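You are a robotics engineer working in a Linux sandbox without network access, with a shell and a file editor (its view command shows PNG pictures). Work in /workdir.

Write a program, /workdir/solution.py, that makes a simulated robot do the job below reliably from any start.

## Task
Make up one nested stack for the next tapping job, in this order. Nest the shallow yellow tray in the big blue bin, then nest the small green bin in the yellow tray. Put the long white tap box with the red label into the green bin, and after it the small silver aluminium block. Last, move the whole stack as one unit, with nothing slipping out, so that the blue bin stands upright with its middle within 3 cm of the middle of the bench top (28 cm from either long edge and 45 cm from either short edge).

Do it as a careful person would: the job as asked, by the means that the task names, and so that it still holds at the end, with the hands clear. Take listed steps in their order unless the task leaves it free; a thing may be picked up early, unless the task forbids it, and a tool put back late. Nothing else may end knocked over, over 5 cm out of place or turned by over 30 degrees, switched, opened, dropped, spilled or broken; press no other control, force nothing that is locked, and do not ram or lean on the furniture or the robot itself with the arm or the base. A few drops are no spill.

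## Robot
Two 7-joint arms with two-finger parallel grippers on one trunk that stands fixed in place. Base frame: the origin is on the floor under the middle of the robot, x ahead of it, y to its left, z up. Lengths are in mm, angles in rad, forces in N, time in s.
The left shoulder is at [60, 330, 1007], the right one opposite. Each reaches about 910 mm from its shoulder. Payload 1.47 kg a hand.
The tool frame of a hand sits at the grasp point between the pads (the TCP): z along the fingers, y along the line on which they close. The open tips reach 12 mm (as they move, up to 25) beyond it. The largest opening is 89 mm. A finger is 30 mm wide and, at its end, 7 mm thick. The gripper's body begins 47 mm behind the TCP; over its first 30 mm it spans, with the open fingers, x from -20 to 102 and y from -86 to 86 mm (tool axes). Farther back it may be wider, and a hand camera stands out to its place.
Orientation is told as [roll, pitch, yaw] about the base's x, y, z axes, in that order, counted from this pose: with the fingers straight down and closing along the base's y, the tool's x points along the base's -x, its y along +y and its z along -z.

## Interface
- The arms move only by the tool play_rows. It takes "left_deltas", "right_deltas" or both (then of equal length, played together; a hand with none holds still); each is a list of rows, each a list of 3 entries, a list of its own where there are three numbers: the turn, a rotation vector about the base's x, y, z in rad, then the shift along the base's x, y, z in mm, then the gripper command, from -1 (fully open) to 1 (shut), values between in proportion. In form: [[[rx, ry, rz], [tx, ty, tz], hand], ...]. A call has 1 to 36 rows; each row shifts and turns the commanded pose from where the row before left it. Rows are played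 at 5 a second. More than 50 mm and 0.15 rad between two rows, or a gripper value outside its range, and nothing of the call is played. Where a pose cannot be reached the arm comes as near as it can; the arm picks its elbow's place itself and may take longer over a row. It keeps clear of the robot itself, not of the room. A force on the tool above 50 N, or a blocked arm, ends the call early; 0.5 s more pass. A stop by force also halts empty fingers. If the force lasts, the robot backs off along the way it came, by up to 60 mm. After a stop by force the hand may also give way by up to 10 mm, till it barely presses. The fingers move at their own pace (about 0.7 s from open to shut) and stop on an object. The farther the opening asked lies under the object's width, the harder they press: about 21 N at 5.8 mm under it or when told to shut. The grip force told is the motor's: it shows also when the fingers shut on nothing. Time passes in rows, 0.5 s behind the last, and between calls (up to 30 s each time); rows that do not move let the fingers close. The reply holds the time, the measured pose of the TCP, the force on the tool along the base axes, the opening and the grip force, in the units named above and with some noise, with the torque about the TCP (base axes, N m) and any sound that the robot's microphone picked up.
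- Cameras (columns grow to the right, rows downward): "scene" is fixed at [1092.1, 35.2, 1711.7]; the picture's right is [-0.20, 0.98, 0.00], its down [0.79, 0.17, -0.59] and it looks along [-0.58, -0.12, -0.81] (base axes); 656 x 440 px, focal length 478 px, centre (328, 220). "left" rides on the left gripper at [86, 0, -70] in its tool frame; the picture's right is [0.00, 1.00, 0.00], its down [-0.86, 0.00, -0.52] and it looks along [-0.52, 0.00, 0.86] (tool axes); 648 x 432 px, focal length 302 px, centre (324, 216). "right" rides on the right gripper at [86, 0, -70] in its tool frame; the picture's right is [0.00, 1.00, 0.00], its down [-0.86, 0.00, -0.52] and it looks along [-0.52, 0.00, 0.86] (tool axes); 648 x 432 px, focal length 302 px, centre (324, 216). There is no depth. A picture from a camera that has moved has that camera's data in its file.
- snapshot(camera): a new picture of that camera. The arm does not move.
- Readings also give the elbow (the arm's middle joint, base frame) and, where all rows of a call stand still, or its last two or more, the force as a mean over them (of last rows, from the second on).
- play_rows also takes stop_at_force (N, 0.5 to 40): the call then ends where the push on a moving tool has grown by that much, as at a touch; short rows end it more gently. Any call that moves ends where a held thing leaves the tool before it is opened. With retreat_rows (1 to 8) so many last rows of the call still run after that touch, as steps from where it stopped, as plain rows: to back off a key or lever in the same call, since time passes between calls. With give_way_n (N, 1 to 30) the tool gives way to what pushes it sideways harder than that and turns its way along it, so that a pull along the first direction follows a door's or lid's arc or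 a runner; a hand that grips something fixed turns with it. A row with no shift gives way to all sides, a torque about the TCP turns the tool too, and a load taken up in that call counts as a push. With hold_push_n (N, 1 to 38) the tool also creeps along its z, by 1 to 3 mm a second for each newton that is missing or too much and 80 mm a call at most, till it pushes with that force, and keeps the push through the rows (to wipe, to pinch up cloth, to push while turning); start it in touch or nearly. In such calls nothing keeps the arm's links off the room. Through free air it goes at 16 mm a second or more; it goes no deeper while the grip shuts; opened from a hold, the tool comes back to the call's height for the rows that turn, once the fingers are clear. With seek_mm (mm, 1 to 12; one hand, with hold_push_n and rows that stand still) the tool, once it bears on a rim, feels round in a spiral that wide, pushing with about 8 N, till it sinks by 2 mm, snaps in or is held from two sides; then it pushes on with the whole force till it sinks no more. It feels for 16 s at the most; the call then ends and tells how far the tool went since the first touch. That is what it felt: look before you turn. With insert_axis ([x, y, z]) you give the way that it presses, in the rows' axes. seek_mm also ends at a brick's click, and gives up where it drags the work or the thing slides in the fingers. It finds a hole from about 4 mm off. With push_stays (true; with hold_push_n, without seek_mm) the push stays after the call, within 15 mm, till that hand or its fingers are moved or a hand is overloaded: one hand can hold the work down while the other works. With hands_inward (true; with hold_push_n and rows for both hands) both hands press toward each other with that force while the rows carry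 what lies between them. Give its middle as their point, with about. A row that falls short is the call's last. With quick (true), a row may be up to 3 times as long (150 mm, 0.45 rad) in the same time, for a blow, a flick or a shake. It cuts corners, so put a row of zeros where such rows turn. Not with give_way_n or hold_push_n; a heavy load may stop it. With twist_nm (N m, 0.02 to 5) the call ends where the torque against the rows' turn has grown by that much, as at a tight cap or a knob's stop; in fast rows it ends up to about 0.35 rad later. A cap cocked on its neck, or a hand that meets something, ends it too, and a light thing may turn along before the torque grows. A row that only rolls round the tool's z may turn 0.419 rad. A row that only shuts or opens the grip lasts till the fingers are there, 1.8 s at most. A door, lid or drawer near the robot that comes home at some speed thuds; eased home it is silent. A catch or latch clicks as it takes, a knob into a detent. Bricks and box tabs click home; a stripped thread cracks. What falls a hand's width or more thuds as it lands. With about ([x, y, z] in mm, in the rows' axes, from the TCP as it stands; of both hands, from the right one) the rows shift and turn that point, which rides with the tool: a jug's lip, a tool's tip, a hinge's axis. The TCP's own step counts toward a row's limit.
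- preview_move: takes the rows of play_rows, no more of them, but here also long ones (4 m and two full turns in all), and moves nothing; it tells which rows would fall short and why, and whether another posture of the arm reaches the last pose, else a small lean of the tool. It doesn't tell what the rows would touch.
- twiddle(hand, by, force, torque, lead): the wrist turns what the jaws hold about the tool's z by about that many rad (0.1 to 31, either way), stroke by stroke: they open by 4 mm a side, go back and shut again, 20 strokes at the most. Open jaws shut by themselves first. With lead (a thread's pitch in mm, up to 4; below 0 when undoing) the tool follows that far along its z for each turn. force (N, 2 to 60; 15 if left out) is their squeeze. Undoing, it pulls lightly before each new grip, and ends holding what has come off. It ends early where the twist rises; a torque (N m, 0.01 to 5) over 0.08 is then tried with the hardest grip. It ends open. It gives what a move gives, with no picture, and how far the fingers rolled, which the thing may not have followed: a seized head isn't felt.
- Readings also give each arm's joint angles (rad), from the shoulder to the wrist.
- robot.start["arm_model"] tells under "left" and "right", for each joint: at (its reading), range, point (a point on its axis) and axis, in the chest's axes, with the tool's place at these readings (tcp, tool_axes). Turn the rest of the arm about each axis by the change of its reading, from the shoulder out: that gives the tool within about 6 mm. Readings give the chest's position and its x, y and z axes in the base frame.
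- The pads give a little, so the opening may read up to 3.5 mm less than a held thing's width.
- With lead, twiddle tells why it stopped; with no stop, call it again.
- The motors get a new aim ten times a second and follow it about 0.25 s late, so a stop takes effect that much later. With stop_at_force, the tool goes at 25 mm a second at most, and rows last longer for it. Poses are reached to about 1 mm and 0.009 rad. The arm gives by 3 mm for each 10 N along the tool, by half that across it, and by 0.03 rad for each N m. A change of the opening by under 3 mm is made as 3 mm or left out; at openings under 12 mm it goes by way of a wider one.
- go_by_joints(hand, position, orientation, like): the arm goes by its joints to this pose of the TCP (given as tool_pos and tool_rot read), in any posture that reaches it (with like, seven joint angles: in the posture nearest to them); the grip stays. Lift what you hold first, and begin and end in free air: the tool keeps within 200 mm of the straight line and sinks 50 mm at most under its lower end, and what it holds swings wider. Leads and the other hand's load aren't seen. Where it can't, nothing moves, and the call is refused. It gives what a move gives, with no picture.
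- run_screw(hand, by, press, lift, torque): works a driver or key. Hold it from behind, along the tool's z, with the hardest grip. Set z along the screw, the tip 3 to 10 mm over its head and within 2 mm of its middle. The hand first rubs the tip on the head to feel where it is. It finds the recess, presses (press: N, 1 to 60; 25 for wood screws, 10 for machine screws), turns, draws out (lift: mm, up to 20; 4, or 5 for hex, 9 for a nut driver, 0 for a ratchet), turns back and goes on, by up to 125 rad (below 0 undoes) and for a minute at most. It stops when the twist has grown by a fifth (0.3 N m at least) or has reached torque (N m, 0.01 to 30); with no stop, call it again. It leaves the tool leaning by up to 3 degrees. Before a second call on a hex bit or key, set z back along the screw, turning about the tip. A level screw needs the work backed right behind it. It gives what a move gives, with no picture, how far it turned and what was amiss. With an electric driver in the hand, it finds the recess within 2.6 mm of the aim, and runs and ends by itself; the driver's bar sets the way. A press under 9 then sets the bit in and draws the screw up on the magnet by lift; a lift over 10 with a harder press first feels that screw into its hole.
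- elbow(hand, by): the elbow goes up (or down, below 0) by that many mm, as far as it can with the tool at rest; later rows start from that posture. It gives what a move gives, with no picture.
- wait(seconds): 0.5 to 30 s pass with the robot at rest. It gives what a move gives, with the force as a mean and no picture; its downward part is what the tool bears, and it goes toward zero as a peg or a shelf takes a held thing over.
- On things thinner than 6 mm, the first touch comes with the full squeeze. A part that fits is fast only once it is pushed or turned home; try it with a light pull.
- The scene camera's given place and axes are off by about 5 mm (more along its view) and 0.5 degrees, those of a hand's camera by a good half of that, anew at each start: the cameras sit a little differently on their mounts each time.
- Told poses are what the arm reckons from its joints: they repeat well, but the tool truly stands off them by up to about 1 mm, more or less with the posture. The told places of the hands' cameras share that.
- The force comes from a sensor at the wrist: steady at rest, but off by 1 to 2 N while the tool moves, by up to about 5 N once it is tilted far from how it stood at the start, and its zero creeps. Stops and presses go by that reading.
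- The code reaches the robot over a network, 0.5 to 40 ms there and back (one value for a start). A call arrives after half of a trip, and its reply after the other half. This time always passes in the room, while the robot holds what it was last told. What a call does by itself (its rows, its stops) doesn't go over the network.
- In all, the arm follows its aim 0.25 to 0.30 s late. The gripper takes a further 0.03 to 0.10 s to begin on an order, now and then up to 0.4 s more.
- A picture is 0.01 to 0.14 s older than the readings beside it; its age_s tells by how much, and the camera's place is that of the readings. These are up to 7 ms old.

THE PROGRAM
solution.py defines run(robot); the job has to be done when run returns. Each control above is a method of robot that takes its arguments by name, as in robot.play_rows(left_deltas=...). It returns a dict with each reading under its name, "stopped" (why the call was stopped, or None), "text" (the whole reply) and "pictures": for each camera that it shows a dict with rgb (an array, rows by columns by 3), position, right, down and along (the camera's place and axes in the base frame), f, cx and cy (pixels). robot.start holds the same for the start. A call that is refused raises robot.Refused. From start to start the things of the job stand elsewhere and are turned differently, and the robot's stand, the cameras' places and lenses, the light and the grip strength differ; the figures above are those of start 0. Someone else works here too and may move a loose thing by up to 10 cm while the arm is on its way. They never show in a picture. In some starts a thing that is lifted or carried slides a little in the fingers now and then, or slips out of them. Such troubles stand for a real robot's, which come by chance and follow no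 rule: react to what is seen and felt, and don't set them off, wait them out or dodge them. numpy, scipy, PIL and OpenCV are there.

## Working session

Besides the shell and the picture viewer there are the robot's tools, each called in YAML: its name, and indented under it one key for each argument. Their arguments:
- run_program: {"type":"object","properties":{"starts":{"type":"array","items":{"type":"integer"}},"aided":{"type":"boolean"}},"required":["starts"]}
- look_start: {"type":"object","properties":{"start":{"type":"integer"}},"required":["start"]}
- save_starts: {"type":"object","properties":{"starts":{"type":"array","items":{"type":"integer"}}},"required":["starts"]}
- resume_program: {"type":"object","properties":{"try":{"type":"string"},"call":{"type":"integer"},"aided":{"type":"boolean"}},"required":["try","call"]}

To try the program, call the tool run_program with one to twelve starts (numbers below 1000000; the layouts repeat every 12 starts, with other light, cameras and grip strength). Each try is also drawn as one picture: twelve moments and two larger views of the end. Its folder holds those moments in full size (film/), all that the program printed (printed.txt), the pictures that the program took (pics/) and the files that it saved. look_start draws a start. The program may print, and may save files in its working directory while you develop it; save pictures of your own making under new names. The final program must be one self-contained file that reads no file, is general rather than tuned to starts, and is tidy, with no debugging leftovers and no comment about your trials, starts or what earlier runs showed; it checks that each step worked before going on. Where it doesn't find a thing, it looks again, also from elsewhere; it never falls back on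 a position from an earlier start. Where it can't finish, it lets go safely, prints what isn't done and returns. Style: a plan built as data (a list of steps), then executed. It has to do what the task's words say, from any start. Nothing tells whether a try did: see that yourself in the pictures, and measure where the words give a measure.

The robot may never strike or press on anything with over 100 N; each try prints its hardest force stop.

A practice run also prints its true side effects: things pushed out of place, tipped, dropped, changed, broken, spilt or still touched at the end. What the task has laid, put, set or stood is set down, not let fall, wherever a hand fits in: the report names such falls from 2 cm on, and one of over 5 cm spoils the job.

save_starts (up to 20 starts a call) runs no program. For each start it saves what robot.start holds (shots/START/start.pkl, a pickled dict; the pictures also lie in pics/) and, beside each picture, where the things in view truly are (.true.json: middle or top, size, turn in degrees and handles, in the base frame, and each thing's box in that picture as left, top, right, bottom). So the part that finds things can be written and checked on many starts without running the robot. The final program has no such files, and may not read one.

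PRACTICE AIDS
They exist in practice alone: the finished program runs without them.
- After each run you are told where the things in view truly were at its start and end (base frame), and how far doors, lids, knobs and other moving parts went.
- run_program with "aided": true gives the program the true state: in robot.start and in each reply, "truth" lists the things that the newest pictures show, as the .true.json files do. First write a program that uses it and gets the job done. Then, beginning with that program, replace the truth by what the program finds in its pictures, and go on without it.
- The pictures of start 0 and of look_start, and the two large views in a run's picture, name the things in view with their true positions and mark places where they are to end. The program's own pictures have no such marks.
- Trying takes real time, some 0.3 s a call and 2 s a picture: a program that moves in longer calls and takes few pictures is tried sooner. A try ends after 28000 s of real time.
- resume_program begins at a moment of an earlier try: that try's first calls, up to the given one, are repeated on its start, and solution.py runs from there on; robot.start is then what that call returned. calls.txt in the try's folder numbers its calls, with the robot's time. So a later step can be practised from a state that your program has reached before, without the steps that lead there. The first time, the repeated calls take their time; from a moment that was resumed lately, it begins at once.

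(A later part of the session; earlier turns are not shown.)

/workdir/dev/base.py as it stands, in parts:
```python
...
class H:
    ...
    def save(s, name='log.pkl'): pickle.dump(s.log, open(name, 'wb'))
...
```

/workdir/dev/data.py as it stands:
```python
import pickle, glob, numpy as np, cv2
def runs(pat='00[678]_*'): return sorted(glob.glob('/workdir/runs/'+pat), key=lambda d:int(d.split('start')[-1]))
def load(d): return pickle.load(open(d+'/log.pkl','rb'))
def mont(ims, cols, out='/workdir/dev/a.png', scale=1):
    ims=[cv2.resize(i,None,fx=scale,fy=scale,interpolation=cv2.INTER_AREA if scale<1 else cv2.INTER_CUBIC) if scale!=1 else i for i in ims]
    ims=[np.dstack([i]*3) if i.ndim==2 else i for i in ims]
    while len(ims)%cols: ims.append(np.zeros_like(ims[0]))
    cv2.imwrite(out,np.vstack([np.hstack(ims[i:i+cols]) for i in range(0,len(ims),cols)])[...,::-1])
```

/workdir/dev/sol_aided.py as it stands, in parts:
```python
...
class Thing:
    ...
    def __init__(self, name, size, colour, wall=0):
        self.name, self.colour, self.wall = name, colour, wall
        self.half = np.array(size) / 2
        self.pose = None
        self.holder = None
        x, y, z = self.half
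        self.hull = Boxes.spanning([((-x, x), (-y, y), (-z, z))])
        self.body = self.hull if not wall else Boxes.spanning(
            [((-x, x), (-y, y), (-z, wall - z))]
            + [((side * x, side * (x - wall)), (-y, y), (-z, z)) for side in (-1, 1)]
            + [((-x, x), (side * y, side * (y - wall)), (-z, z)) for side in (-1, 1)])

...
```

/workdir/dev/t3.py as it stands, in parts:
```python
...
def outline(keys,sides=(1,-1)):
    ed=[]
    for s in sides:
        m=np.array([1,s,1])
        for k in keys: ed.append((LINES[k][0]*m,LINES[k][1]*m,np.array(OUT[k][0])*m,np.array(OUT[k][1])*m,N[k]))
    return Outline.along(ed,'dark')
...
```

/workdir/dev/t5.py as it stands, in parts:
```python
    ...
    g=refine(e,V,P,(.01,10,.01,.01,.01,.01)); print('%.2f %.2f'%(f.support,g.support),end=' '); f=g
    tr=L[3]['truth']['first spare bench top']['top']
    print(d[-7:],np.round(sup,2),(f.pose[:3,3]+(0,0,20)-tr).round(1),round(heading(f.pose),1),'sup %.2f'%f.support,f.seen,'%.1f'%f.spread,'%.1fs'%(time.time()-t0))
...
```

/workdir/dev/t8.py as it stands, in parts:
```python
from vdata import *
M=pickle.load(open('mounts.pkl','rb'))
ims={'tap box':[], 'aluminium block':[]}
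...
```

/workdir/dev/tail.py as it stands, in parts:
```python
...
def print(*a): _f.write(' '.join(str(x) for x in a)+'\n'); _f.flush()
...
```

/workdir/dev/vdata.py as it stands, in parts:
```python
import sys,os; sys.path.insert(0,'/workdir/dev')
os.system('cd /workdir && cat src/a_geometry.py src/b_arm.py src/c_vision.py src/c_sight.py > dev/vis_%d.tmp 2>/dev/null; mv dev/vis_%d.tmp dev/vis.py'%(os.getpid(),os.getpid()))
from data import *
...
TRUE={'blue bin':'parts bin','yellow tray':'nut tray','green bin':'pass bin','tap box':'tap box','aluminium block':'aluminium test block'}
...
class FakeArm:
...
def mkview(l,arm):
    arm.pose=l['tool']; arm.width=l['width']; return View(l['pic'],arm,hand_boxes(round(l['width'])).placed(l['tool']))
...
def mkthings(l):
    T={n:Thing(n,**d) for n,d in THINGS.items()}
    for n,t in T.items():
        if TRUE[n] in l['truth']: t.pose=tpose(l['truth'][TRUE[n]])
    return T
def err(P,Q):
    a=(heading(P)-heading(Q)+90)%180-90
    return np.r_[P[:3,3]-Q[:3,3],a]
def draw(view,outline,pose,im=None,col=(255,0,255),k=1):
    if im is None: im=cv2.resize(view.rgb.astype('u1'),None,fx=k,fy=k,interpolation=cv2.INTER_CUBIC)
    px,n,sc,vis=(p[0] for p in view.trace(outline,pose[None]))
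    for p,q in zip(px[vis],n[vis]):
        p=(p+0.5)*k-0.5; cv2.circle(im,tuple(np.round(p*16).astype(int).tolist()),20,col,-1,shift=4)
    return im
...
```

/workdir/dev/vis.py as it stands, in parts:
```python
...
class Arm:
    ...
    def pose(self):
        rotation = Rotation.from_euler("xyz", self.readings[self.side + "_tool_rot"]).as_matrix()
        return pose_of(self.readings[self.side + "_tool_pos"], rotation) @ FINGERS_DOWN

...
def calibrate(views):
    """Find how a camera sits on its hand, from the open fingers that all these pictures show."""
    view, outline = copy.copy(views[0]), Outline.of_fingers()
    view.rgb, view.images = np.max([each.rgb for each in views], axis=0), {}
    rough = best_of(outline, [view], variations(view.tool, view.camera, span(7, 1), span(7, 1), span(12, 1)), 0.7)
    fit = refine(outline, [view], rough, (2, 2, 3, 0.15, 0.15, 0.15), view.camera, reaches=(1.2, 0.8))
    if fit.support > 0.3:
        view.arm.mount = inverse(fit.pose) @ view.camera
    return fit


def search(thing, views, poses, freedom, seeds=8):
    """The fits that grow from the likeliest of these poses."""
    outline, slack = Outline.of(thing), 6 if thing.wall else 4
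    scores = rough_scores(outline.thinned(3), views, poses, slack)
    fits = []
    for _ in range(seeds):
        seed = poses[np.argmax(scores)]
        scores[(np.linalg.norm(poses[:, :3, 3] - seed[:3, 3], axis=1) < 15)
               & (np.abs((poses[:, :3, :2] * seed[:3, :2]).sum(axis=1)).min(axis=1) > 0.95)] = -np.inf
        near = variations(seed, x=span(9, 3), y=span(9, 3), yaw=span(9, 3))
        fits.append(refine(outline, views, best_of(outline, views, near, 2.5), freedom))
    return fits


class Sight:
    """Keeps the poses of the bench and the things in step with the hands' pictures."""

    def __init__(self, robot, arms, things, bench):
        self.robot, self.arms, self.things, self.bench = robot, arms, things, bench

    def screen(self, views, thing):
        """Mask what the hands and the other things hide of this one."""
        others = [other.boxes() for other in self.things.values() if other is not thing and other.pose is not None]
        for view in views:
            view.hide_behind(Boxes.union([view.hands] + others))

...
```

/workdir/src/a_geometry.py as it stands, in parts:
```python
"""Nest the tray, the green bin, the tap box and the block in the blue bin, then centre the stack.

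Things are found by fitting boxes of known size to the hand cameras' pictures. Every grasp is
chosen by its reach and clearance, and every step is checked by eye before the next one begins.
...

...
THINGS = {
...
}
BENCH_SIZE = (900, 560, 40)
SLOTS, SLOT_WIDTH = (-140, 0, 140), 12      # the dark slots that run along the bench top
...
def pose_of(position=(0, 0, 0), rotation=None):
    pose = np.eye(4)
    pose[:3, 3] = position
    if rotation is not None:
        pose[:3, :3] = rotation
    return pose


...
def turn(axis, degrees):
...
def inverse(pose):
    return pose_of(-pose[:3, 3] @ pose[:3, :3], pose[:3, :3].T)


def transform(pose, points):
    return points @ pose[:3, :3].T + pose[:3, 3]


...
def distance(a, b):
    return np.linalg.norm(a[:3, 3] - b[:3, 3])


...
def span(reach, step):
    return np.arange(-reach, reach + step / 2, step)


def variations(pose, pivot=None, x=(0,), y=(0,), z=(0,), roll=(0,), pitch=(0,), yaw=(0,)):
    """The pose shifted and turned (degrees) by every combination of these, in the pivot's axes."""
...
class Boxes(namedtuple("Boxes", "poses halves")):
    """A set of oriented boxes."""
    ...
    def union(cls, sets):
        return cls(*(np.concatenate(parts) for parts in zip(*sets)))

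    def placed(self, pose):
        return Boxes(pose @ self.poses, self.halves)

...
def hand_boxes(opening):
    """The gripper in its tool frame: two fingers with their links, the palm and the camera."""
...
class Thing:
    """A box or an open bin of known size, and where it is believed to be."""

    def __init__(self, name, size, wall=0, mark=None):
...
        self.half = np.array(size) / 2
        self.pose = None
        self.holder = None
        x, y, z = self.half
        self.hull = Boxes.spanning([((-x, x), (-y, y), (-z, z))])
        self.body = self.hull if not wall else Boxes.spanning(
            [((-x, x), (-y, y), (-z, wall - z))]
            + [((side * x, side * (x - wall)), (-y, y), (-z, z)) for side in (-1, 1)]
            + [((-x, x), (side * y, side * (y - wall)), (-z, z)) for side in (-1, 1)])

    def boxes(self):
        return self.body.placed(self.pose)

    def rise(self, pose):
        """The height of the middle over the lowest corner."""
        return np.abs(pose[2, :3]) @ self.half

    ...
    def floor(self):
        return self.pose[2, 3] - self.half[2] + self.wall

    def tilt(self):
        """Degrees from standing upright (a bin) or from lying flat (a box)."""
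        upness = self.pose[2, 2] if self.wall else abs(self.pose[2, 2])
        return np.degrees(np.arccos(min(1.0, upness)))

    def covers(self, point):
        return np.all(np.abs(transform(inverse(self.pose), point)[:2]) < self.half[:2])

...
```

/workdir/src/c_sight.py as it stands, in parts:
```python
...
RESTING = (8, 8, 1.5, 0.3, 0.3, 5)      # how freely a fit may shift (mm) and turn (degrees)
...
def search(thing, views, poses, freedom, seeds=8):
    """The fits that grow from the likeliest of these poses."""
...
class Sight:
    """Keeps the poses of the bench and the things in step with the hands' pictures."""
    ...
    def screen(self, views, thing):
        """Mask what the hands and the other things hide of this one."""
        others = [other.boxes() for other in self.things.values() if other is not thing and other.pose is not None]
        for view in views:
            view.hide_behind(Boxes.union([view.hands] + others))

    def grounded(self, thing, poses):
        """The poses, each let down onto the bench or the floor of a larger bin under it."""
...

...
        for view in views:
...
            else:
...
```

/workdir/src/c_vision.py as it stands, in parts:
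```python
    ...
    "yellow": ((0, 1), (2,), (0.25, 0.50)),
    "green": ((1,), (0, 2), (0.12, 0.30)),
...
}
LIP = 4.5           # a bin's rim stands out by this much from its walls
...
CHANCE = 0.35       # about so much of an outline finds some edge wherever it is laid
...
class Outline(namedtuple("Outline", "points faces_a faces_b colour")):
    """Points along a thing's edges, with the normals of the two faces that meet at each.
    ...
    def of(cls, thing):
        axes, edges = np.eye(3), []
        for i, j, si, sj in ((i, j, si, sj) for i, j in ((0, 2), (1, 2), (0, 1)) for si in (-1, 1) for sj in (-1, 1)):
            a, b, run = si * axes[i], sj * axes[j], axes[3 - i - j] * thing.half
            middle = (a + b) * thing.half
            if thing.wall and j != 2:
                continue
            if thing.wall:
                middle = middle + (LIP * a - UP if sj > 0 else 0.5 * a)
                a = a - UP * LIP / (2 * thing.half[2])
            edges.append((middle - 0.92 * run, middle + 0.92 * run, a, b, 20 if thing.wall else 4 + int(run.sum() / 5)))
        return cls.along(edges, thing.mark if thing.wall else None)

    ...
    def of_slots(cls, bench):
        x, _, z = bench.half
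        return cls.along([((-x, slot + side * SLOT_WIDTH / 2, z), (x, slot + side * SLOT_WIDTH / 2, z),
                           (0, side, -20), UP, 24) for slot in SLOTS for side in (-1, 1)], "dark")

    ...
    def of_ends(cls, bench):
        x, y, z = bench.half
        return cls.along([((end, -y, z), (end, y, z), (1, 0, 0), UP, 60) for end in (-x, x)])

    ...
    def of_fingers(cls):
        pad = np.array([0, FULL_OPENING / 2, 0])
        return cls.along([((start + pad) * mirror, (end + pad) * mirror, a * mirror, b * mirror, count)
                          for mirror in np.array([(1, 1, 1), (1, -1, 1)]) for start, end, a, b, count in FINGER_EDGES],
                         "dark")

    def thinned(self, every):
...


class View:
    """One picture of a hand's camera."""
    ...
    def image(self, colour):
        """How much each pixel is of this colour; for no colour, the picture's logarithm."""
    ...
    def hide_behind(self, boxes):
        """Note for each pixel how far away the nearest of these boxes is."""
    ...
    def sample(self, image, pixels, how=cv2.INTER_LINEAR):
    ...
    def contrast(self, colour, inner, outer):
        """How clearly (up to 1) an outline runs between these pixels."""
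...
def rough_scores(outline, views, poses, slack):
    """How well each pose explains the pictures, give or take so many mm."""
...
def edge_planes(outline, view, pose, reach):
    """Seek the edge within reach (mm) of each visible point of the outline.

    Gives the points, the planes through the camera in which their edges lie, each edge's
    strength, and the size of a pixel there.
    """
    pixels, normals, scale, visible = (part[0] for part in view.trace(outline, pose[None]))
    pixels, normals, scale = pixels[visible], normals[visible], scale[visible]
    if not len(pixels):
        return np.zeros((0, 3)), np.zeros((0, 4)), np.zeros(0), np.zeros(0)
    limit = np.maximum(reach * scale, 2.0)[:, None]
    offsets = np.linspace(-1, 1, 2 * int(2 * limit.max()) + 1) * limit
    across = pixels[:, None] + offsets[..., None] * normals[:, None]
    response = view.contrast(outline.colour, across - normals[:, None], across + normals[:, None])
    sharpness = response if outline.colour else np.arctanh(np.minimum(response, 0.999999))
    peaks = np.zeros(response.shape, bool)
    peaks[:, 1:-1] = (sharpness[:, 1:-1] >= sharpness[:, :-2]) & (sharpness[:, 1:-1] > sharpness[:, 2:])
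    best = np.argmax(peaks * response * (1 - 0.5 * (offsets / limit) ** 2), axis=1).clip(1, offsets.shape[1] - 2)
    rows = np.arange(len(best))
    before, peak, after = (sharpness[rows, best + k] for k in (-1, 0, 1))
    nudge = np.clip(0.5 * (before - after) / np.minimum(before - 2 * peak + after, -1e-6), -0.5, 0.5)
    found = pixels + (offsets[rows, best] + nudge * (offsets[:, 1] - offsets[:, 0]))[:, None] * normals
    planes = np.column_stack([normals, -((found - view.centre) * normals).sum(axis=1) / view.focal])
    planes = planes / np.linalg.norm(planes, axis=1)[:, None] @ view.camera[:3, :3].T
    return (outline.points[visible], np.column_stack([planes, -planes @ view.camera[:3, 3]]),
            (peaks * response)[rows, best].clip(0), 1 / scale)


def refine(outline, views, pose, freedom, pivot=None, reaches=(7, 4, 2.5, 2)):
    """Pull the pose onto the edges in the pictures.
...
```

View /workdir/dev/a.png

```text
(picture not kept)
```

```bash
cd /workdir && python - <<'E'
s=open('src/c_vision.py').read()
s=s.replace('''    "green": ((1,), (0, 2), (0.12, 0.30)),
''','''    "green": ((1,), (0, 2), (0.12, 0.30)),
    "red": ((0,), (1, 2), (0.25, 0.45)),
''')
s=s.replace("thing.colour if thing.wall else None","thing.mark if thing.wall else None")
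open('src/c_vision.py','w').write(s)
s=open('src/a_geometry.py').read()
a=s.index('# Length, width and height'); b=s.index('BENCH_SIZE')
s=s[:a]+'''# Length, width and height; for open bins the thickness of walls and floor; the mark to look for.
THINGS = {
    "blue bin": {"size": (292, 192, 80), "wall": 3, "mark": "blue"},
    "yellow tray": {"size": (192, 132, 40), "wall": 3, "mark": "yellow"},
    "green bin": {"size": (152, 112, 60), "wall": 3, "mark": "green"},
    "tap box": {"size": (100, 30, 22), "mark": "red"},
    "aluminium block": {"size": (70, 50, 25), "mark": "hole"},
}
'''+s[b:]
s=s.replace("wall=0, colour=None):","wall=0, mark=None):").replace("self.name, self.colour, self.wall = name, colour, wall","self.name, self.mark, self.wall = name, mark, wall")
open('src/a_geometry.py','w').write(s)
s=open('src/c_sight.py').read()
s+='''
    def marked_places(self, thing, views, step):
        """Level poses, so many mm apart, near which the thing's mark shows."""
        x, y = np.meshgrid(*(span(half + 60, 2) for half in self.bench.half[:2]))
        top = np.full(x.shape, self.bench.half[2] + 2 * thing.half[2])
        plane = transform(self.bench.pose, np.dstack([x, y, top]))
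        shown = np.zeros(x.shape, bool)
        for view in views:
            pixels, clear = view.pixels(transform(inverse(view.camera), plane))
            if thing.mark == "hole":
                dark = view.sample(view.image("dark"), pixels)
                ring = cv2.circle(np.zeros((15, 15), np.uint8), (7, 7), 5, 1, 2)
                darkest, lightest = cv2.dilate(dark, ring), cv2.erode(dark, ring)
                shown |= clear & (dark - darkest > 0.3 + darkest - lightest)
            else:
                patch = np.ones((3, 3), np.uint8)
                shown |= cv2.erode((clear & (view.sample(view.image(thing.mark), pixels) > 0.5)).astype(np.uint8), patch) > 0
        apart = 2 * cv2.distanceTransform((~shown).astype(np.uint8), cv2.DIST_L2, 3)
        every = (slice(None, None, step // 2),) * 2
        return plane[every][apart[every] < (thing.half[1] if thing.wall else 18)]
'''
open('src/c_sight.py','w').write(s)
E
cat > dev/t7.py <<'E'
from vdata import *
import time
M=pickle.load(open('mounts.pkl','rb'))
for d in runs():
    L=load(d); arms={s:FakeArm(s) for s in ('left','right')}
    for s in arms: arms[s].mount=M[d][s]
    V=[mkview(l,arms[l['side']]) for l in L[:4]]
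    bench=Thing('bench',(900,560,40)); bench.pose=pose_of(np.array(L[3]['truth']['first spare bench top']['top'])-(0,0,20))@turn('z',90)
    TT=mkthings(L[3]); T={n:Thing(n,**k) for n,k in THINGS.items()}
    S=Sight(None,list(arms.values()),T,bench); out=d[-7:]; t0=time.time()
    for n,t in T.items():
        S.screen(V,t); step=12 if t.wall else 6
        X=S.marked_places(t,V,step)
        if not len(X): out+=' | NONE'; continue
        R=variations(np.eye(4),yaw=np.arange(0,180,6 if n=='blue bin' else 10))
        P=np.tile(R,(len(X),1,1)); P[:,:3,3]=np.repeat(X,len(R),axis=0)
        P=S.grounded(t,P)
        F=sorted(search(t,V,P,RESTING,5),key=lambda f:-f.evidence); f=F[0]; t.pose=f.pose
        g=next((g for g in F if distance(g.pose,f.pose)>10 or abs(err(g.pose,f.pose)[3])>10),None)
        e=err(f.pose,TT[n].pose)
        out+=' | %s n%d %.1f'%(n[:2],len(X),np.hypot(*e[:2]))+('' if t.wall else ' s%.2f e%.0f'%(f.support,f.evidence)+(' (%.2f %.0f)'%(g.support,g.evidence) if g else ''))
    print(out,'%.0fs'%(time.time()-t0),flush=True)
E
cd dev && python t7.py
```

```text
_start0 | bl n1310 1.4 | ye n632 3.4 | gr n482 1.4 | ta n91 1.6 s0.94 e115 (0.71 71) | al n38 1.2 s0.87 e82 (0.60 36) 4s
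_start1 | bl n1362 1.3 | ye n643 1.4 | gr n480 2.6 | ta n93 2.4 s0.78 e86 (0.72 71) | al n66 492.7 s0.64 e70 (0.64 69) 4s
_start2 | bl n1268 1.4 | ye n641 2.3 | gr n470 4.1 | ta n105 1.9 s0.94 e147 (0.85 125) | al n40 0.7 s0.90 e92 (0.68 57) 4s
_start3 | bl n1327 3.1 | ye n617 0.9 | gr n491 1.7 | ta n129 1.1 s0.83 e145 (0.68 96) | al n55 2.1 s0.81 e76 (0.66 47) 4s
_start4 | bl n1176 2.0 | ye n609 1.2 | gr n492 1.6 | ta n143 1.5 s0.91 e179 (0.66 99) | al n53 1.3 s0.97 e100 (0.60 41) 4s
_start5 | bl n1250 1.2 | ye n653 3.0 | gr n493 3.5 | ta n96 0.6 s0.95 e88 (0.86 83) | al n70 2.4 s0.96 e98 (0.63 67) 4s
_start6 | bl n1357 1.6 | ye n636 1.8 | gr n483 0.9 | ta n91 1.8 s0.95 e129 (0.69 74) | al n67 1.6 s0.92 e69 (0.77 61) 4s
_start7 | bl n1259 0.6 | ye n617 1.0 | gr n503 0.3 | ta n91 1.0 s0.89 e106 (0.68 68) | al n89 595.8 s0.64 e70 (0.61 62) 4s
_start8 | bl n1376 1.7 | ye n634 1.8 | gr n491 2.8 | ta n101 1.9 s0.84 e162 (0.58 74) | al n96 553.6 s0.55 e49 (0.53 42) 4s
_start9 | bl n1337 4.0 | ye n631 1.6 | gr n498 0.3 | ta n96 1.6 s0.76 e130 (0.65 93) | al n35 2.1 s0.92 e93 (0.63 46) 4s
start10 | bl n1376 1.9 | ye n579 1.3 | gr n476 0.5 | ta n87 0.6 s0.95 e106 (0.68 57) | al n58 1.2 s0.95 e51 (0.61 23) 4s
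start11 | bl n1224 3.7 | ye n610 3.0 | gr n505 2.1 | ta n99 1.5 s0.92 e153 (0.61 69) | al n73 2.2 s0.87 e67 (0.54 41) 4s
start12 | bl n1293 1.9 | ye n622 0.8 | gr n479 0.2 | ta n117 0.6 s0.81 e86 (0.73 73) | al n39 1.6 s0.83 e76 (0.67 46) 4s
start13 | bl n1373 2.0 | ye n634 1.7 | gr n482 1.5 | ta n90 2.3 s0.93 e113 (0.71 74) | al n64 494.1 s0.56 e52 (0.93 49) 4s
start14 | bl n1296 2.0 | ye n654 1.2 | gr n492 0.9 | ta n97 1.3 s0.89 e135 (0.84 122) | al n39 1.1 s0.90 e93 (0.63 48) 4s
start15 | bl n1347 1.1 | ye n603 3.0 | gr n485 2.1 | ta n110 1.8 s0.82 e132 (0.58 70) | al n51 1.7 s0.94 e95 (0.69 48) 4s
start16 | bl n1232 1.2 | ye n608 2.0 | gr n493 2.7 | ta n118 2.1 s0.94 e184 (0.71 114) | al n87 2.2 s0.94 e96 (0.68 54) 4s
start17 | bl n1269 2.7 | ye n647 1.0 | gr n487 1.7 | ta n86 2.1 s0.92 e86 (0.71 49) | al n95 1.2 s0.96 e100 (0.57 53) 4s
```

```bash
cd /workdir && python - <<'E'
s=open('src/c_vision.py').read()
s=s.replace('''    planes = np.column_stack([normals, -((found''','''    along = normals[:, ::-1] * (1, -1)
    crossing = np.abs(view.contrast(outline.colour, (found - along)[:, None], (found + along)[:, None])[:, 0])
    planes = np.column_stack([normals, -((found''')
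s=s.replace("(peaks * response)[rows, best].clip(0), 1 / scale)","((peaks * response)[rows, best] - crossing).clip(0), 1 / scale)")
open('src/c_vision.py','w').write(s)
s=open('src/c_sight.py').read()
s=s.replace("ring = cv2.circle(np.zeros((15, 15), np.uint8), (7, 7), 5, 1, 2)","ring = (np.abs(np.hypot(*np.mgrid[-9:10, -9:10]) - 7) < 2).astype(np.uint8)")
s=s.replace("span(half + 60, 2)","span(half + 30, 2)")
open('src/c_sight.py','w').write(s)
E
cd dev && python t7.py
```

```text
_start0 | bl n1220 1.4 | ye n609 3.3 | gr n471 1.4 | ta n91 1.6 s0.88 e104 (0.54 38) | al n38 1.8 s0.73 e60 (0.44 14) 4s
_start1 | bl n1293 1.3 | ye n641 1.4 | gr n502 0.9 | ta n93 2.2 s0.73 e75 (0.45 21) | al n37 2.2 s0.81 e39 (0.47 11) 4s
_start2 | bl n1179 1.4 | ye n620 2.3 | gr n463 4.3 | ta n105 2.2 s0.86 e128 (0.64 73) | al n40 0.5 s0.77 e71 (0.42 12) 4s
_start3 | bl n1246 3.1 | ye n613 0.9 | gr n496 1.7 | ta n129 1.3 s0.71 e108 (0.48 38) | al n38 2.4 s0.73 e62 (0.48 21) 4s
_start4 | bl n1006 2.0 | ye n610 1.2 | gr n487 1.6 | ta n143 1.6 s0.85 e159 (0.42 23) | al n68 2.1 s0.88 e86 (0.37 5) 4s
_start5 | bl n1190 1.3 | ye n645 3.0 | gr n491 3.5 | ta n96 0.5 s0.85 e73 (0.56 35) | al n71 2.5 s0.86 e83 (0.47 20) 5s
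_start6 | bl n1301 1.7 | ye n637 1.6 | gr n465 0.8 | ta n91 1.8 s0.87 e112 (0.49 27) | al n35 1.7 s0.83 e66 (0.55 29) 5s
_start7 | bl n1174 0.6 | ye n614 1.0 | gr n499 0.3 | ta n91 0.8 s0.81 e91 (0.46 26) | al n61 2.1 s0.89 e46 (0.54 17) 5s
_start8 | bl n1310 1.8 | ye n633 1.9 | gr n488 3.0 | ta n101 1.9 s0.73 e126 (0.41 21) | al n95 1.1 s0.76 e29 (0.40 13) 5s
_start9 | bl n1258 4.1 | ye n620 1.5 | gr n492 0.2 | ta n96 2.1 s0.67 e102 (0.42 24) | al n35 2.0 s0.84 e79 (0.47 21) 4s
start10 | bl n1320 1.9 | ye n582 1.4 | gr n475 0.5 | ta n87 0.4 s0.89 e94 (0.54 33) | al n59 1.1 s0.88 e45 (0.52 15) 4s
start11 | bl n1062 3.6 | ye n606 3.0 | gr n499 2.1 | ta n99 1.5 s0.86 e138 (0.36 3) | al n35 2.4 s0.78 e55 (0.29 -10) 4s
start12 | bl n1184 1.8 | ye n602 0.7 | gr n474 0.3 | ta n117 0.7 s0.74 e73 (0.50 30) | al n39 0.5 s0.77 e66 (0.44 16) 4s
start13 | bl n1287 2.0 | ye n634 1.7 | gr n501 1.3 | ta n90 2.4 s0.86 e101 (0.61 53) | al n113 0.9 s0.81 e39 (0.38 9) 4s
start14 | bl n1183 2.0 | ye n643 1.2 | gr n485 0.9 | ta n97 1.3 s0.83 e119 (0.68 83) | al n39 1.4 s0.76 e69 (0.44 16) 4s
start15 | bl n1253 1.0 | ye n600 2.9 | gr n488 2.1 | ta n110 1.9 s0.70 e100 (0.25 -27) | al n35 1.7 s0.86 e83 (0.46 16) 4s
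start16 | bl n1080 1.1 | ye n607 2.0 | gr n484 2.8 | ta n118 2.0 s0.88 e165 (0.52 52) | al n37 2.3 s0.84 e80 (0.43 15) 4s
start17 | bl n1184 1.8 | ye n636 1.0 | gr n481 1.8 | ta n86 2.1 s0.83 e72 (0.56 29) | al n91 1.3 s0.87 e85 (0.49 23) 4s
```

```bash
cd /workdir && cat > src/c_sight.py <<'E'
# ---------------------------------------------------------------- finding things

# How freely a fit may shift (mm) and turn (degrees).
RESTING = (8, 8, 1.5, 0.3, 0.3, 5)
TUMBLED = (8, 8, 8, 6, 6, 6)
IN_HAND = (6, 1.5, 4, 5, 6, 2)
# The share of an outline that has to agree with the pictures for a fit to be believed, or to be beyond doubt.
LIKELY, SURE = 0.52, 0.72


def best_of(outline, views, poses, slack):
    return poses[np.argmax(rough_scores(outline, views, poses, slack))]


def calibrate(views):
    """Find how a camera sits on its hand, from the open fingers that all these pictures show."""
    view, outline = copy.copy(views[0]), Outline.of_fingers()
    view.rgb, view.images = np.max([each.rgb for each in views], axis=0), {}
    rough = best_of(outline, [view], variations(view.tool, view.camera, span(7, 1), span(7, 1), span(12, 1)), 0.7)
    fit = refine(outline, [view], rough, (2, 2, 3, 0.15, 0.15, 0.15), view.camera, reaches=(1.2, 0.8))
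    if fit.support > CHANCE:
        view.arm.mount = inverse(fit.pose) @ view.camera


def search(thing, views, poses, freedom, seeds=5):
    """The fits that grow from the likeliest of these poses."""
    if not len(poses):
        return []
    outline, fits = Outline.of(thing), []
    scores = rough_scores(outline.thinned(3), views, poses, 6 if thing.wall else 3)
    for _ in range(seeds):
        seed = poses[np.argmax(scores)]
        scores[(np.linalg.norm(poses[:, :3, 3] - seed[:3, 3], axis=1) < 15)
               & (np.abs((poses[:, :3, :2] * seed[:3, :2]).sum(axis=1)).min(axis=1) > 0.95)] = -np.inf
        if freedom is TUMBLED:
            tilts = span(8, 4)
            seed = best_of(outline, views, variations(seed, z=span(10, 5), roll=tilts, pitch=tilts, yaw=tilts), 4)
        seed = best_of(outline, views, variations(seed, x=span(9, 3), y=span(9, 3), yaw=span(9, 3)), 2.5)
        fits.append(refine(outline, views, seed, freedom))
    return fits


class Sight:
    """Keeps the poses of the bench and the things in step with the hands' pictures."""

    def __init__(self, robot, arms, things, bench):
        self.robot, self.arms, self.things, self.bench = robot, arms, things, bench

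    def look(self, arm):
        arm.readings.update(self.robot.wait(seconds=0.5))
        hands = Boxes.union([hand_boxes(round(each.width)).placed(each.pose) for each in self.arms])
        return View(self.robot.snapshot(camera=arm.side)["pictures"][arm.side], arm, hands)

    def screen(self, views, thing):
        """Mask what the hands and the other things hide of this one."""
        others = [other.boxes() for other in self.things.values() if other is not thing and other.pose is not None]
        for view in views:
            view.hide_behind(Boxes.union([view.hands] + others))

    def locate_bench(self, views):
        """The slots give the bench's height, heading and distance, and its ends the rest."""
        self.screen(views, self.bench)
        slots, ends = Outline.of_slots(self.bench), Outline.of_ends(self.bench)
        poses = variations(self.bench.pose, x=span(200, 6), z=span(40, 10), yaw=span(10, 1))
        across = refine(slots, views, best_of(slots.thinned(3), views, poses, 5), (10, 0.01, 10, 0.01, 0.01, 1))
        poses = variations(across.pose, y=span(250, 3))
        along = refine(ends, views, best_of(ends, views, poses, 3), (0.01, 10, 0.01, 0.01, 0.01, 0.01))
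        if min(across.support, along.support) < CHANCE:
            return False
        self.bench.pose = along.pose
        return True

    def marked_spots(self, thing, views, step):
        """Spots over the bench, so many mm apart, near which the thing's mark shows."""
        x, y = np.meshgrid(*(span(half + 30, 2) for half in self.bench.half[:2]))
        plane = transform(self.bench.pose, np.dstack([x, y, np.full(x.shape, self.bench.half[2] + 2 * thing.half[2])]))
        shown = np.zeros(x.shape, bool)
        for view in views:
            pixels, clear = view.pixels(transform(inverse(view.camera), plane))
            if thing.mark == "hole":
                dark = view.sample(view.image("dark"), pixels)
                ring = (np.abs(np.hypot(*np.mgrid[-9:10, -9:10]) - 7) < 2).astype(np.uint8)
                darkest, lightest = cv2.dilate(dark, ring), cv2.erode(dark, ring)
                shown |= clear & (dark - darkest > 0.3 + darkest - lightest)
            else:
                shown |= clear & (cv2.erode(view.sample(view.image(thing.mark), pixels), np.ones((3, 3))) > 0.5)
        apart = 2 * cv2.distanceTransform((~shown).astype(np.uint8), cv2.DIST_L2, 3)
        every = (slice(None, None, step // 2),) * 2
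        return plane[every][apart[every] < (thing.half[1] if thing.wall else 18)]

    def ground(self, thing, spots):
        """The height of the bench under each spot, or of the floor of a larger bin there."""
        ground = np.full(len(spots), self.bench.top())
        for other in self.things.values():
            if other.pose is not None and other.wall and other.half[0] > thing.half.max():
                ground = np.where(other.covers(spots), np.maximum(ground, other.floor()), ground)
        return ground

    def standing(self, thing, spots, attitudes):
        """The thing in each of these attitudes at each spot, its lowest corner on the ground."""
        poses = np.tile(attitudes, (len(spots), 1, 1, 1))
        poses[..., :2, 3] = spots[:, None, :2]
        poses[..., 2, 3] = self.ground(thing, spots)[:, None] + thing.rise(attitudes)
        return poses.reshape(-1, 4, 4)

    def locate(self, thing, views):
        """Update the thing's pose: it is sought where it was, then wherever its mark shows."""
        self.screen(views, thing)
        fits = []
        if thing.pose is not None:
            fits.append(refine(Outline.of(thing), views, thing.pose, RESTING if thing.tilt() < 1 else TUMBLED))
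        if not fits or fits[0].support < SURE:
            spots = self.marked_spots(thing, views, 12 if thing.wall else 6)
            attitudes = variations(np.eye(4), yaw=np.arange(0, 180, min(10, 900 / thing.half[0])))
            found = search(thing, views, self.standing(thing, spots, attitudes), RESTING)
            fits += [fit for fit in found if fit.spread < 4]
        return fits
E
python - <<'E'
s=open('/workdir/src/a_geometry.py').read()
s=s.replace("return np.abs(pose[2, :3]) @ self.half","return np.abs(pose[..., 2, :3]) @ self.half")
s=s.replace('''    def covers(self, point):
        return np.all(np.abs(transform(inverse(self.pose), point)[:2]) < self.half[:2])''','''    def covers(self, points):
        return np.all(np.abs(transform(inverse(self.pose), points)[..., :2]) < self.half[:2], axis=-1)''')
open('/workdir/src/a_geometry.py','w').write(s)
E
cat > dev/t9.py <<'E'
# tracking from the true pose (+noise) in every logged picture
from vdata import *
import time
M=pickle.load(open('mounts.pkl','rb')); rng=np.random.default_rng(0); R=[]
for d in runs():
    L=load(d); arms={s:FakeArm(s) for s in ('left','right')}
    for s in arms: arms[s].mount=M[d][s]
    bench=Thing('bench',(900,560,40)); bench.pose=pose_of(np.array(L[3]['truth']['first spare bench top']['top'])-(0,0,20))@turn('z',90)
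    for i,l in enumerate(L):
        if i<4: continue
        v=mkview(l,arms[l['side']]); T=mkthings(l); S=Sight(None,None,T,bench)
        for k,(n,t) in enumerate(T.items()):
            if TRUE[n] not in l['now']: continue
            S.screen([v],t); true=t.pose
            held=l['held']==n
            P=pose_of(np.r_[rng.normal(0,2,2),0])@true@turn('z',rng.normal(0,.7))
            f=refine(Outline.of(t),[v],P,IN_HAND if held else RESTING,v.tool if held else None)
            R.append((int(d.split('start')[-1]),i,k,held,f.seen,f.support,f.spread,*err(f.pose,true),distance(v.camera,true)))
R=np.array(R); np.save('track.npy',R)
for held in (0,1):
  for k,n in enumerate(TRUE):
    for lo,hi in ((8,20),(20,40),(40,999)):
        s=R[(R[:,2]==k)&(R[:,3]==held)&(R[:,4]>=lo)&(R[:,4]<hi)]
        if len(s): print(held,n[:6],lo,len(s),'sup',np.percentile(s[:,5],[0,5,25,50]).round(2),'spread',np.percentile(s[:,6],[50,90]).round(1),'xy',np.percentile(np.hypot(s[:,7],s[:,8]),[50,90,100]).round(1),'z',np.percentile(s[:,9],[5,50,95]).round(1),'yaw',np.percentile(abs(s[:,10]),[50,90,100]).round(1))
E
cd dev && python t9.py
```

```text
0 blue b 8 66 sup [0.02 0.15 0.56 0.68] spread [8. 8.] xy [2.6 4.2 9. ] z [-0.   0.1  0.3] yaw [0.4 1.1 2. ]
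0 blue b 20 225 sup [0.2  0.55 0.77 0.82] spread [2.9 6.5] xy [1.6 4.2 7.1] z [-0.3  0.   0.3] yaw [0.2 0.7 2.8]
0 blue b 40 103 sup [0.47 0.69 0.83 0.87] spread [1.5 2.9] xy [1.3 3.6 7.1] z [-0.5 -0.2  0.5] yaw [0.1 0.5 1.8]
0 yellow 8 20 sup [0.   0.   0.   0.14] spread [8. 8.] xy [3.  3.8 8.9] z [-0.   0.   0.1] yaw [0.4 1.  1.4]
0 yellow 20 138 sup [0.   0.05 0.23 0.41] spread [5.2 8. ] xy [ 3.3  6.9 12.1] z [-0.1  0.   0.1] yaw [0.2 0.7 2.6]
0 yellow 40 181 sup [0.05 0.38 0.78 0.89] spread [1.1 1.5] xy [1.3 3.8 8.6] z [-1.  -0.   0.7] yaw [0.2 0.5 2. ]
0 green  8 38 sup [0.   0.   0.65 0.72] spread [7.8 8. ] xy [2.8 4.7 7.5] z [-0.1  0.   0.4] yaw [0.5 1.1 2.3]
0 green  20 73 sup [0.38 0.42 0.49 0.71] spread [6.1 8. ] xy [2.3 3.8 7. ] z [-0.2  0.   0.3] yaw [0.2 0.8 1.5]
0 green  40 236 sup [0.28 0.36 0.58 0.87] spread [1.2 5.6] xy [1.1 2.7 8. ] z [-0.5 -0.   0.8] yaw [0.3 0.7 4. ]
0 tap bo 8 36 sup [0.12 0.52 0.6  0.71] spread [5.8 8. ] xy [1.6 5.3 7.9] z [-0.1 -0.   0.1] yaw [0.3 0.8 3. ]
0 tap bo 20 108 sup [0.53 0.63 0.79 0.83] spread [1.5 3.6] xy [1.3 3.5 6.8] z [-0.1  0.1  0.3] yaw [0.3 0.9 2.5]
0 tap bo 40 155 sup [0.54 0.67 0.83 0.88] spread [1.4 2. ] xy [0.9 2.7 6.5] z [-0.   0.2  0.5] yaw [0.3 0.7 3.4]
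0 alumin 8 8 sup [0.23 0.31 0.49 0.55] spread [5.8 7.2] xy [1.7 3.3 3.4] z [-0.1  0.   0.1] yaw [0.5 0.8 0.9]
0 alumin 20 27 sup [0.17 0.46 0.73 0.81] spread [2.2 3.6] xy [1.6 2.9 4.8] z [-0.1  0.   0.2] yaw [0.3 0.8 1. ]
0 alumin 40 213 sup [0.48 0.77 0.85 0.89] spread [1.3 1.9] xy [1.1 2.6 6.9] z [-0.1  0.2  0.5] yaw [0.3 0.6 1.9]
1 yellow 8 3 sup [0.39 0.39 0.39 0.39] spread [4. 4.] xy [2.8 3.2 3.4] z [-0.3 -0.2  1.1] yaw [0.2 0.3 0.3]
1 yellow 20 15 sup [0.23 0.39 0.56 0.78] spread [3.7 4. ] xy [1.4 3.9 8.5] z [-2.3 -0.3  1.1] yaw [0.3 0.8 1.2]
1 green  8 1 sup [0.71 0.71 0.71 0.71] spread [6. 6.] xy [0.4 0.4 0.4] z [-1.4 -1.4 -1.4] yaw [0. 0. 0.]
1 green  20 17 sup [0.59 0.59 0.6  0.68] spread [3.7 3.8] xy [1.9 2.7 4.4] z [-0.3  0.3  1.1] yaw [0.2 0.5 0.7]
1 tap bo 40 18 sup [0.4  0.41 0.75 0.86] spread [1.7 2.3] xy [1.1 3.6 4.7] z [-0.2  0.6  1.3] yaw [0.1 0.6 0.9]
1 alumin 40 23 sup [0.62 0.76 0.84 0.88] spread [1.  1.4] xy [0.6 1.1 3.8] z [-0.7 -0.   1.1] yaw [0.4 1.  2.1]
```

```bash
cd /workdir/dev && cat > t10.py <<'E'
from vdata import *
M=pickle.load(open('mounts.pkl','rb')); R=np.load('track.npy'); rng=np.random.default_rng(int(sys.argv[2]))
s=R[eval(sys.argv[1])]; print(len(s)); s=s[rng.permutation(len(s))[:6]]
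ims=[]
for r in s:
    d=runs()[int(r[0])]; l=load(d)[int(r[1])]; a=FakeArm(l['side']); a.mount=M[d][l['side']]
    v=mkview(l,a); T=mkthings(l); t=list(T.values())[int(r[2])]; Sight(None,None,T,None).screen([v],t)
    im=draw(v,Outline.of(t),t.pose); cv2.putText(im,'%d %d %s s%.2f n%d e%.1f'%(r[0],r[1],t.name,r[5],r[4],np.hypot(r[7],r[8])),(5,15),0,.5,(255,255,255),2); ims.append(im)
mont(ims,2)
E
python t10.py "(R[:,2]==1)&(R[:,4]>=20)&(R[:,5]<0.5)" 0
```

```text
94
```

View /workdir/dev/a.png

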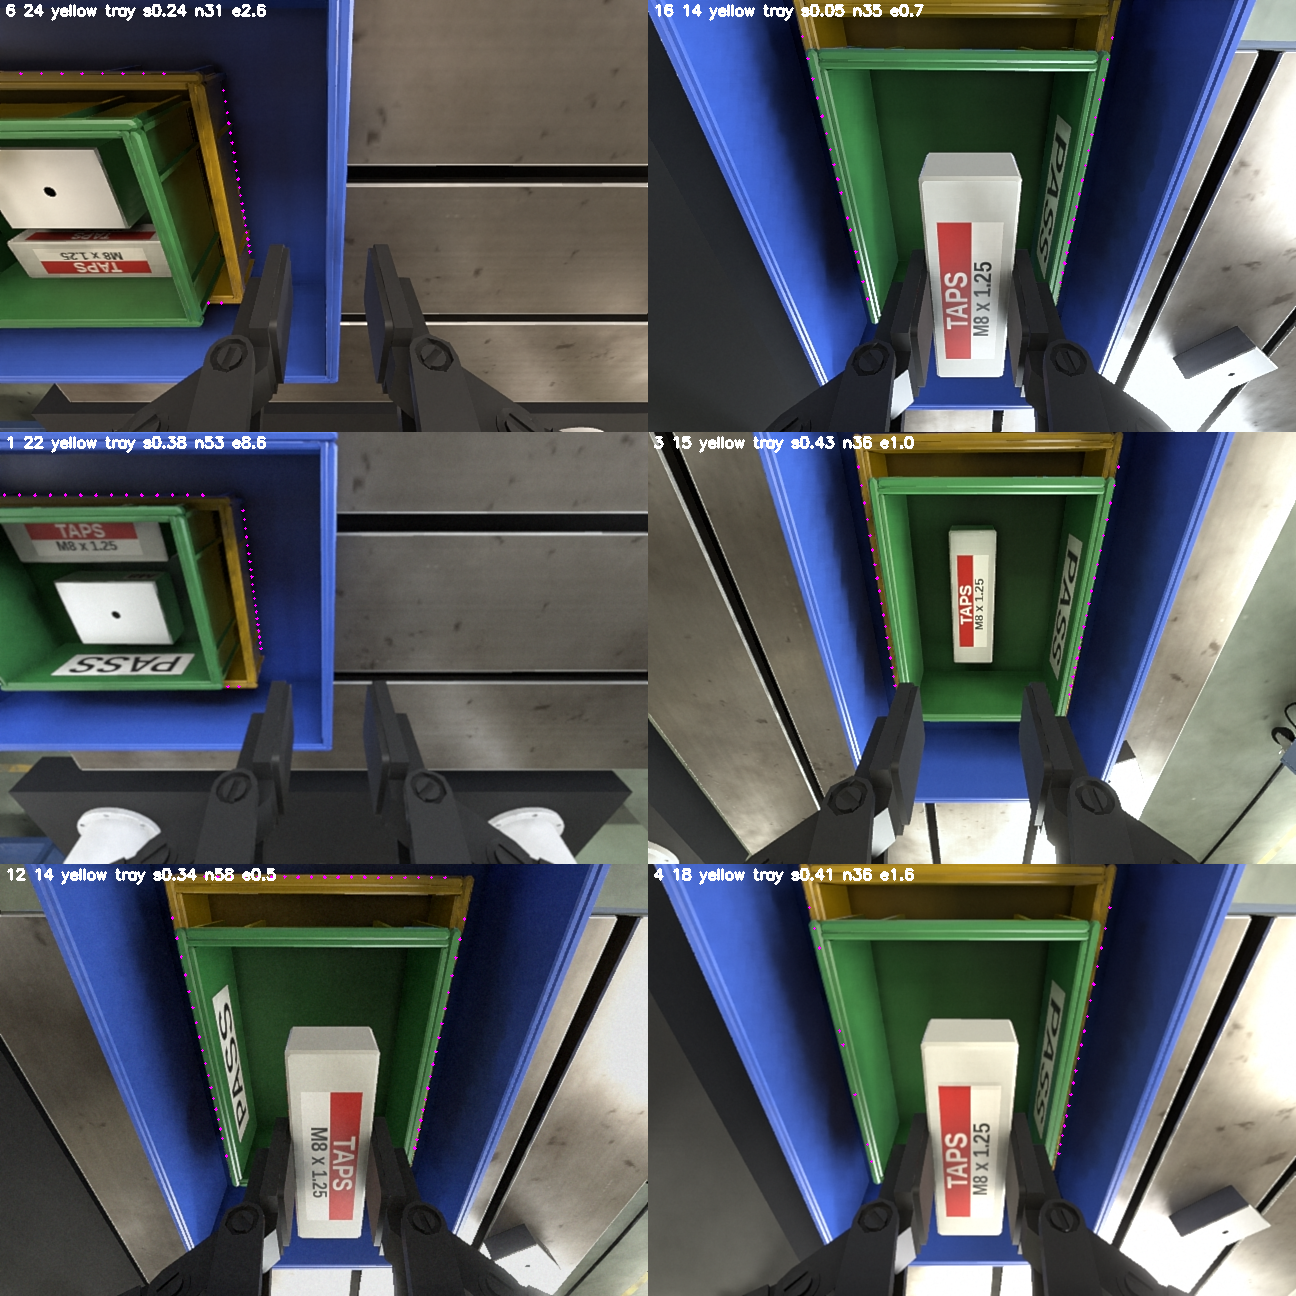

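```bash
cd /workdir/dev && python t10.py "(R[:,2]==2)&(R[:,4]>=20)&(R[:,5]<0.55)" 0
```

```text
81
```

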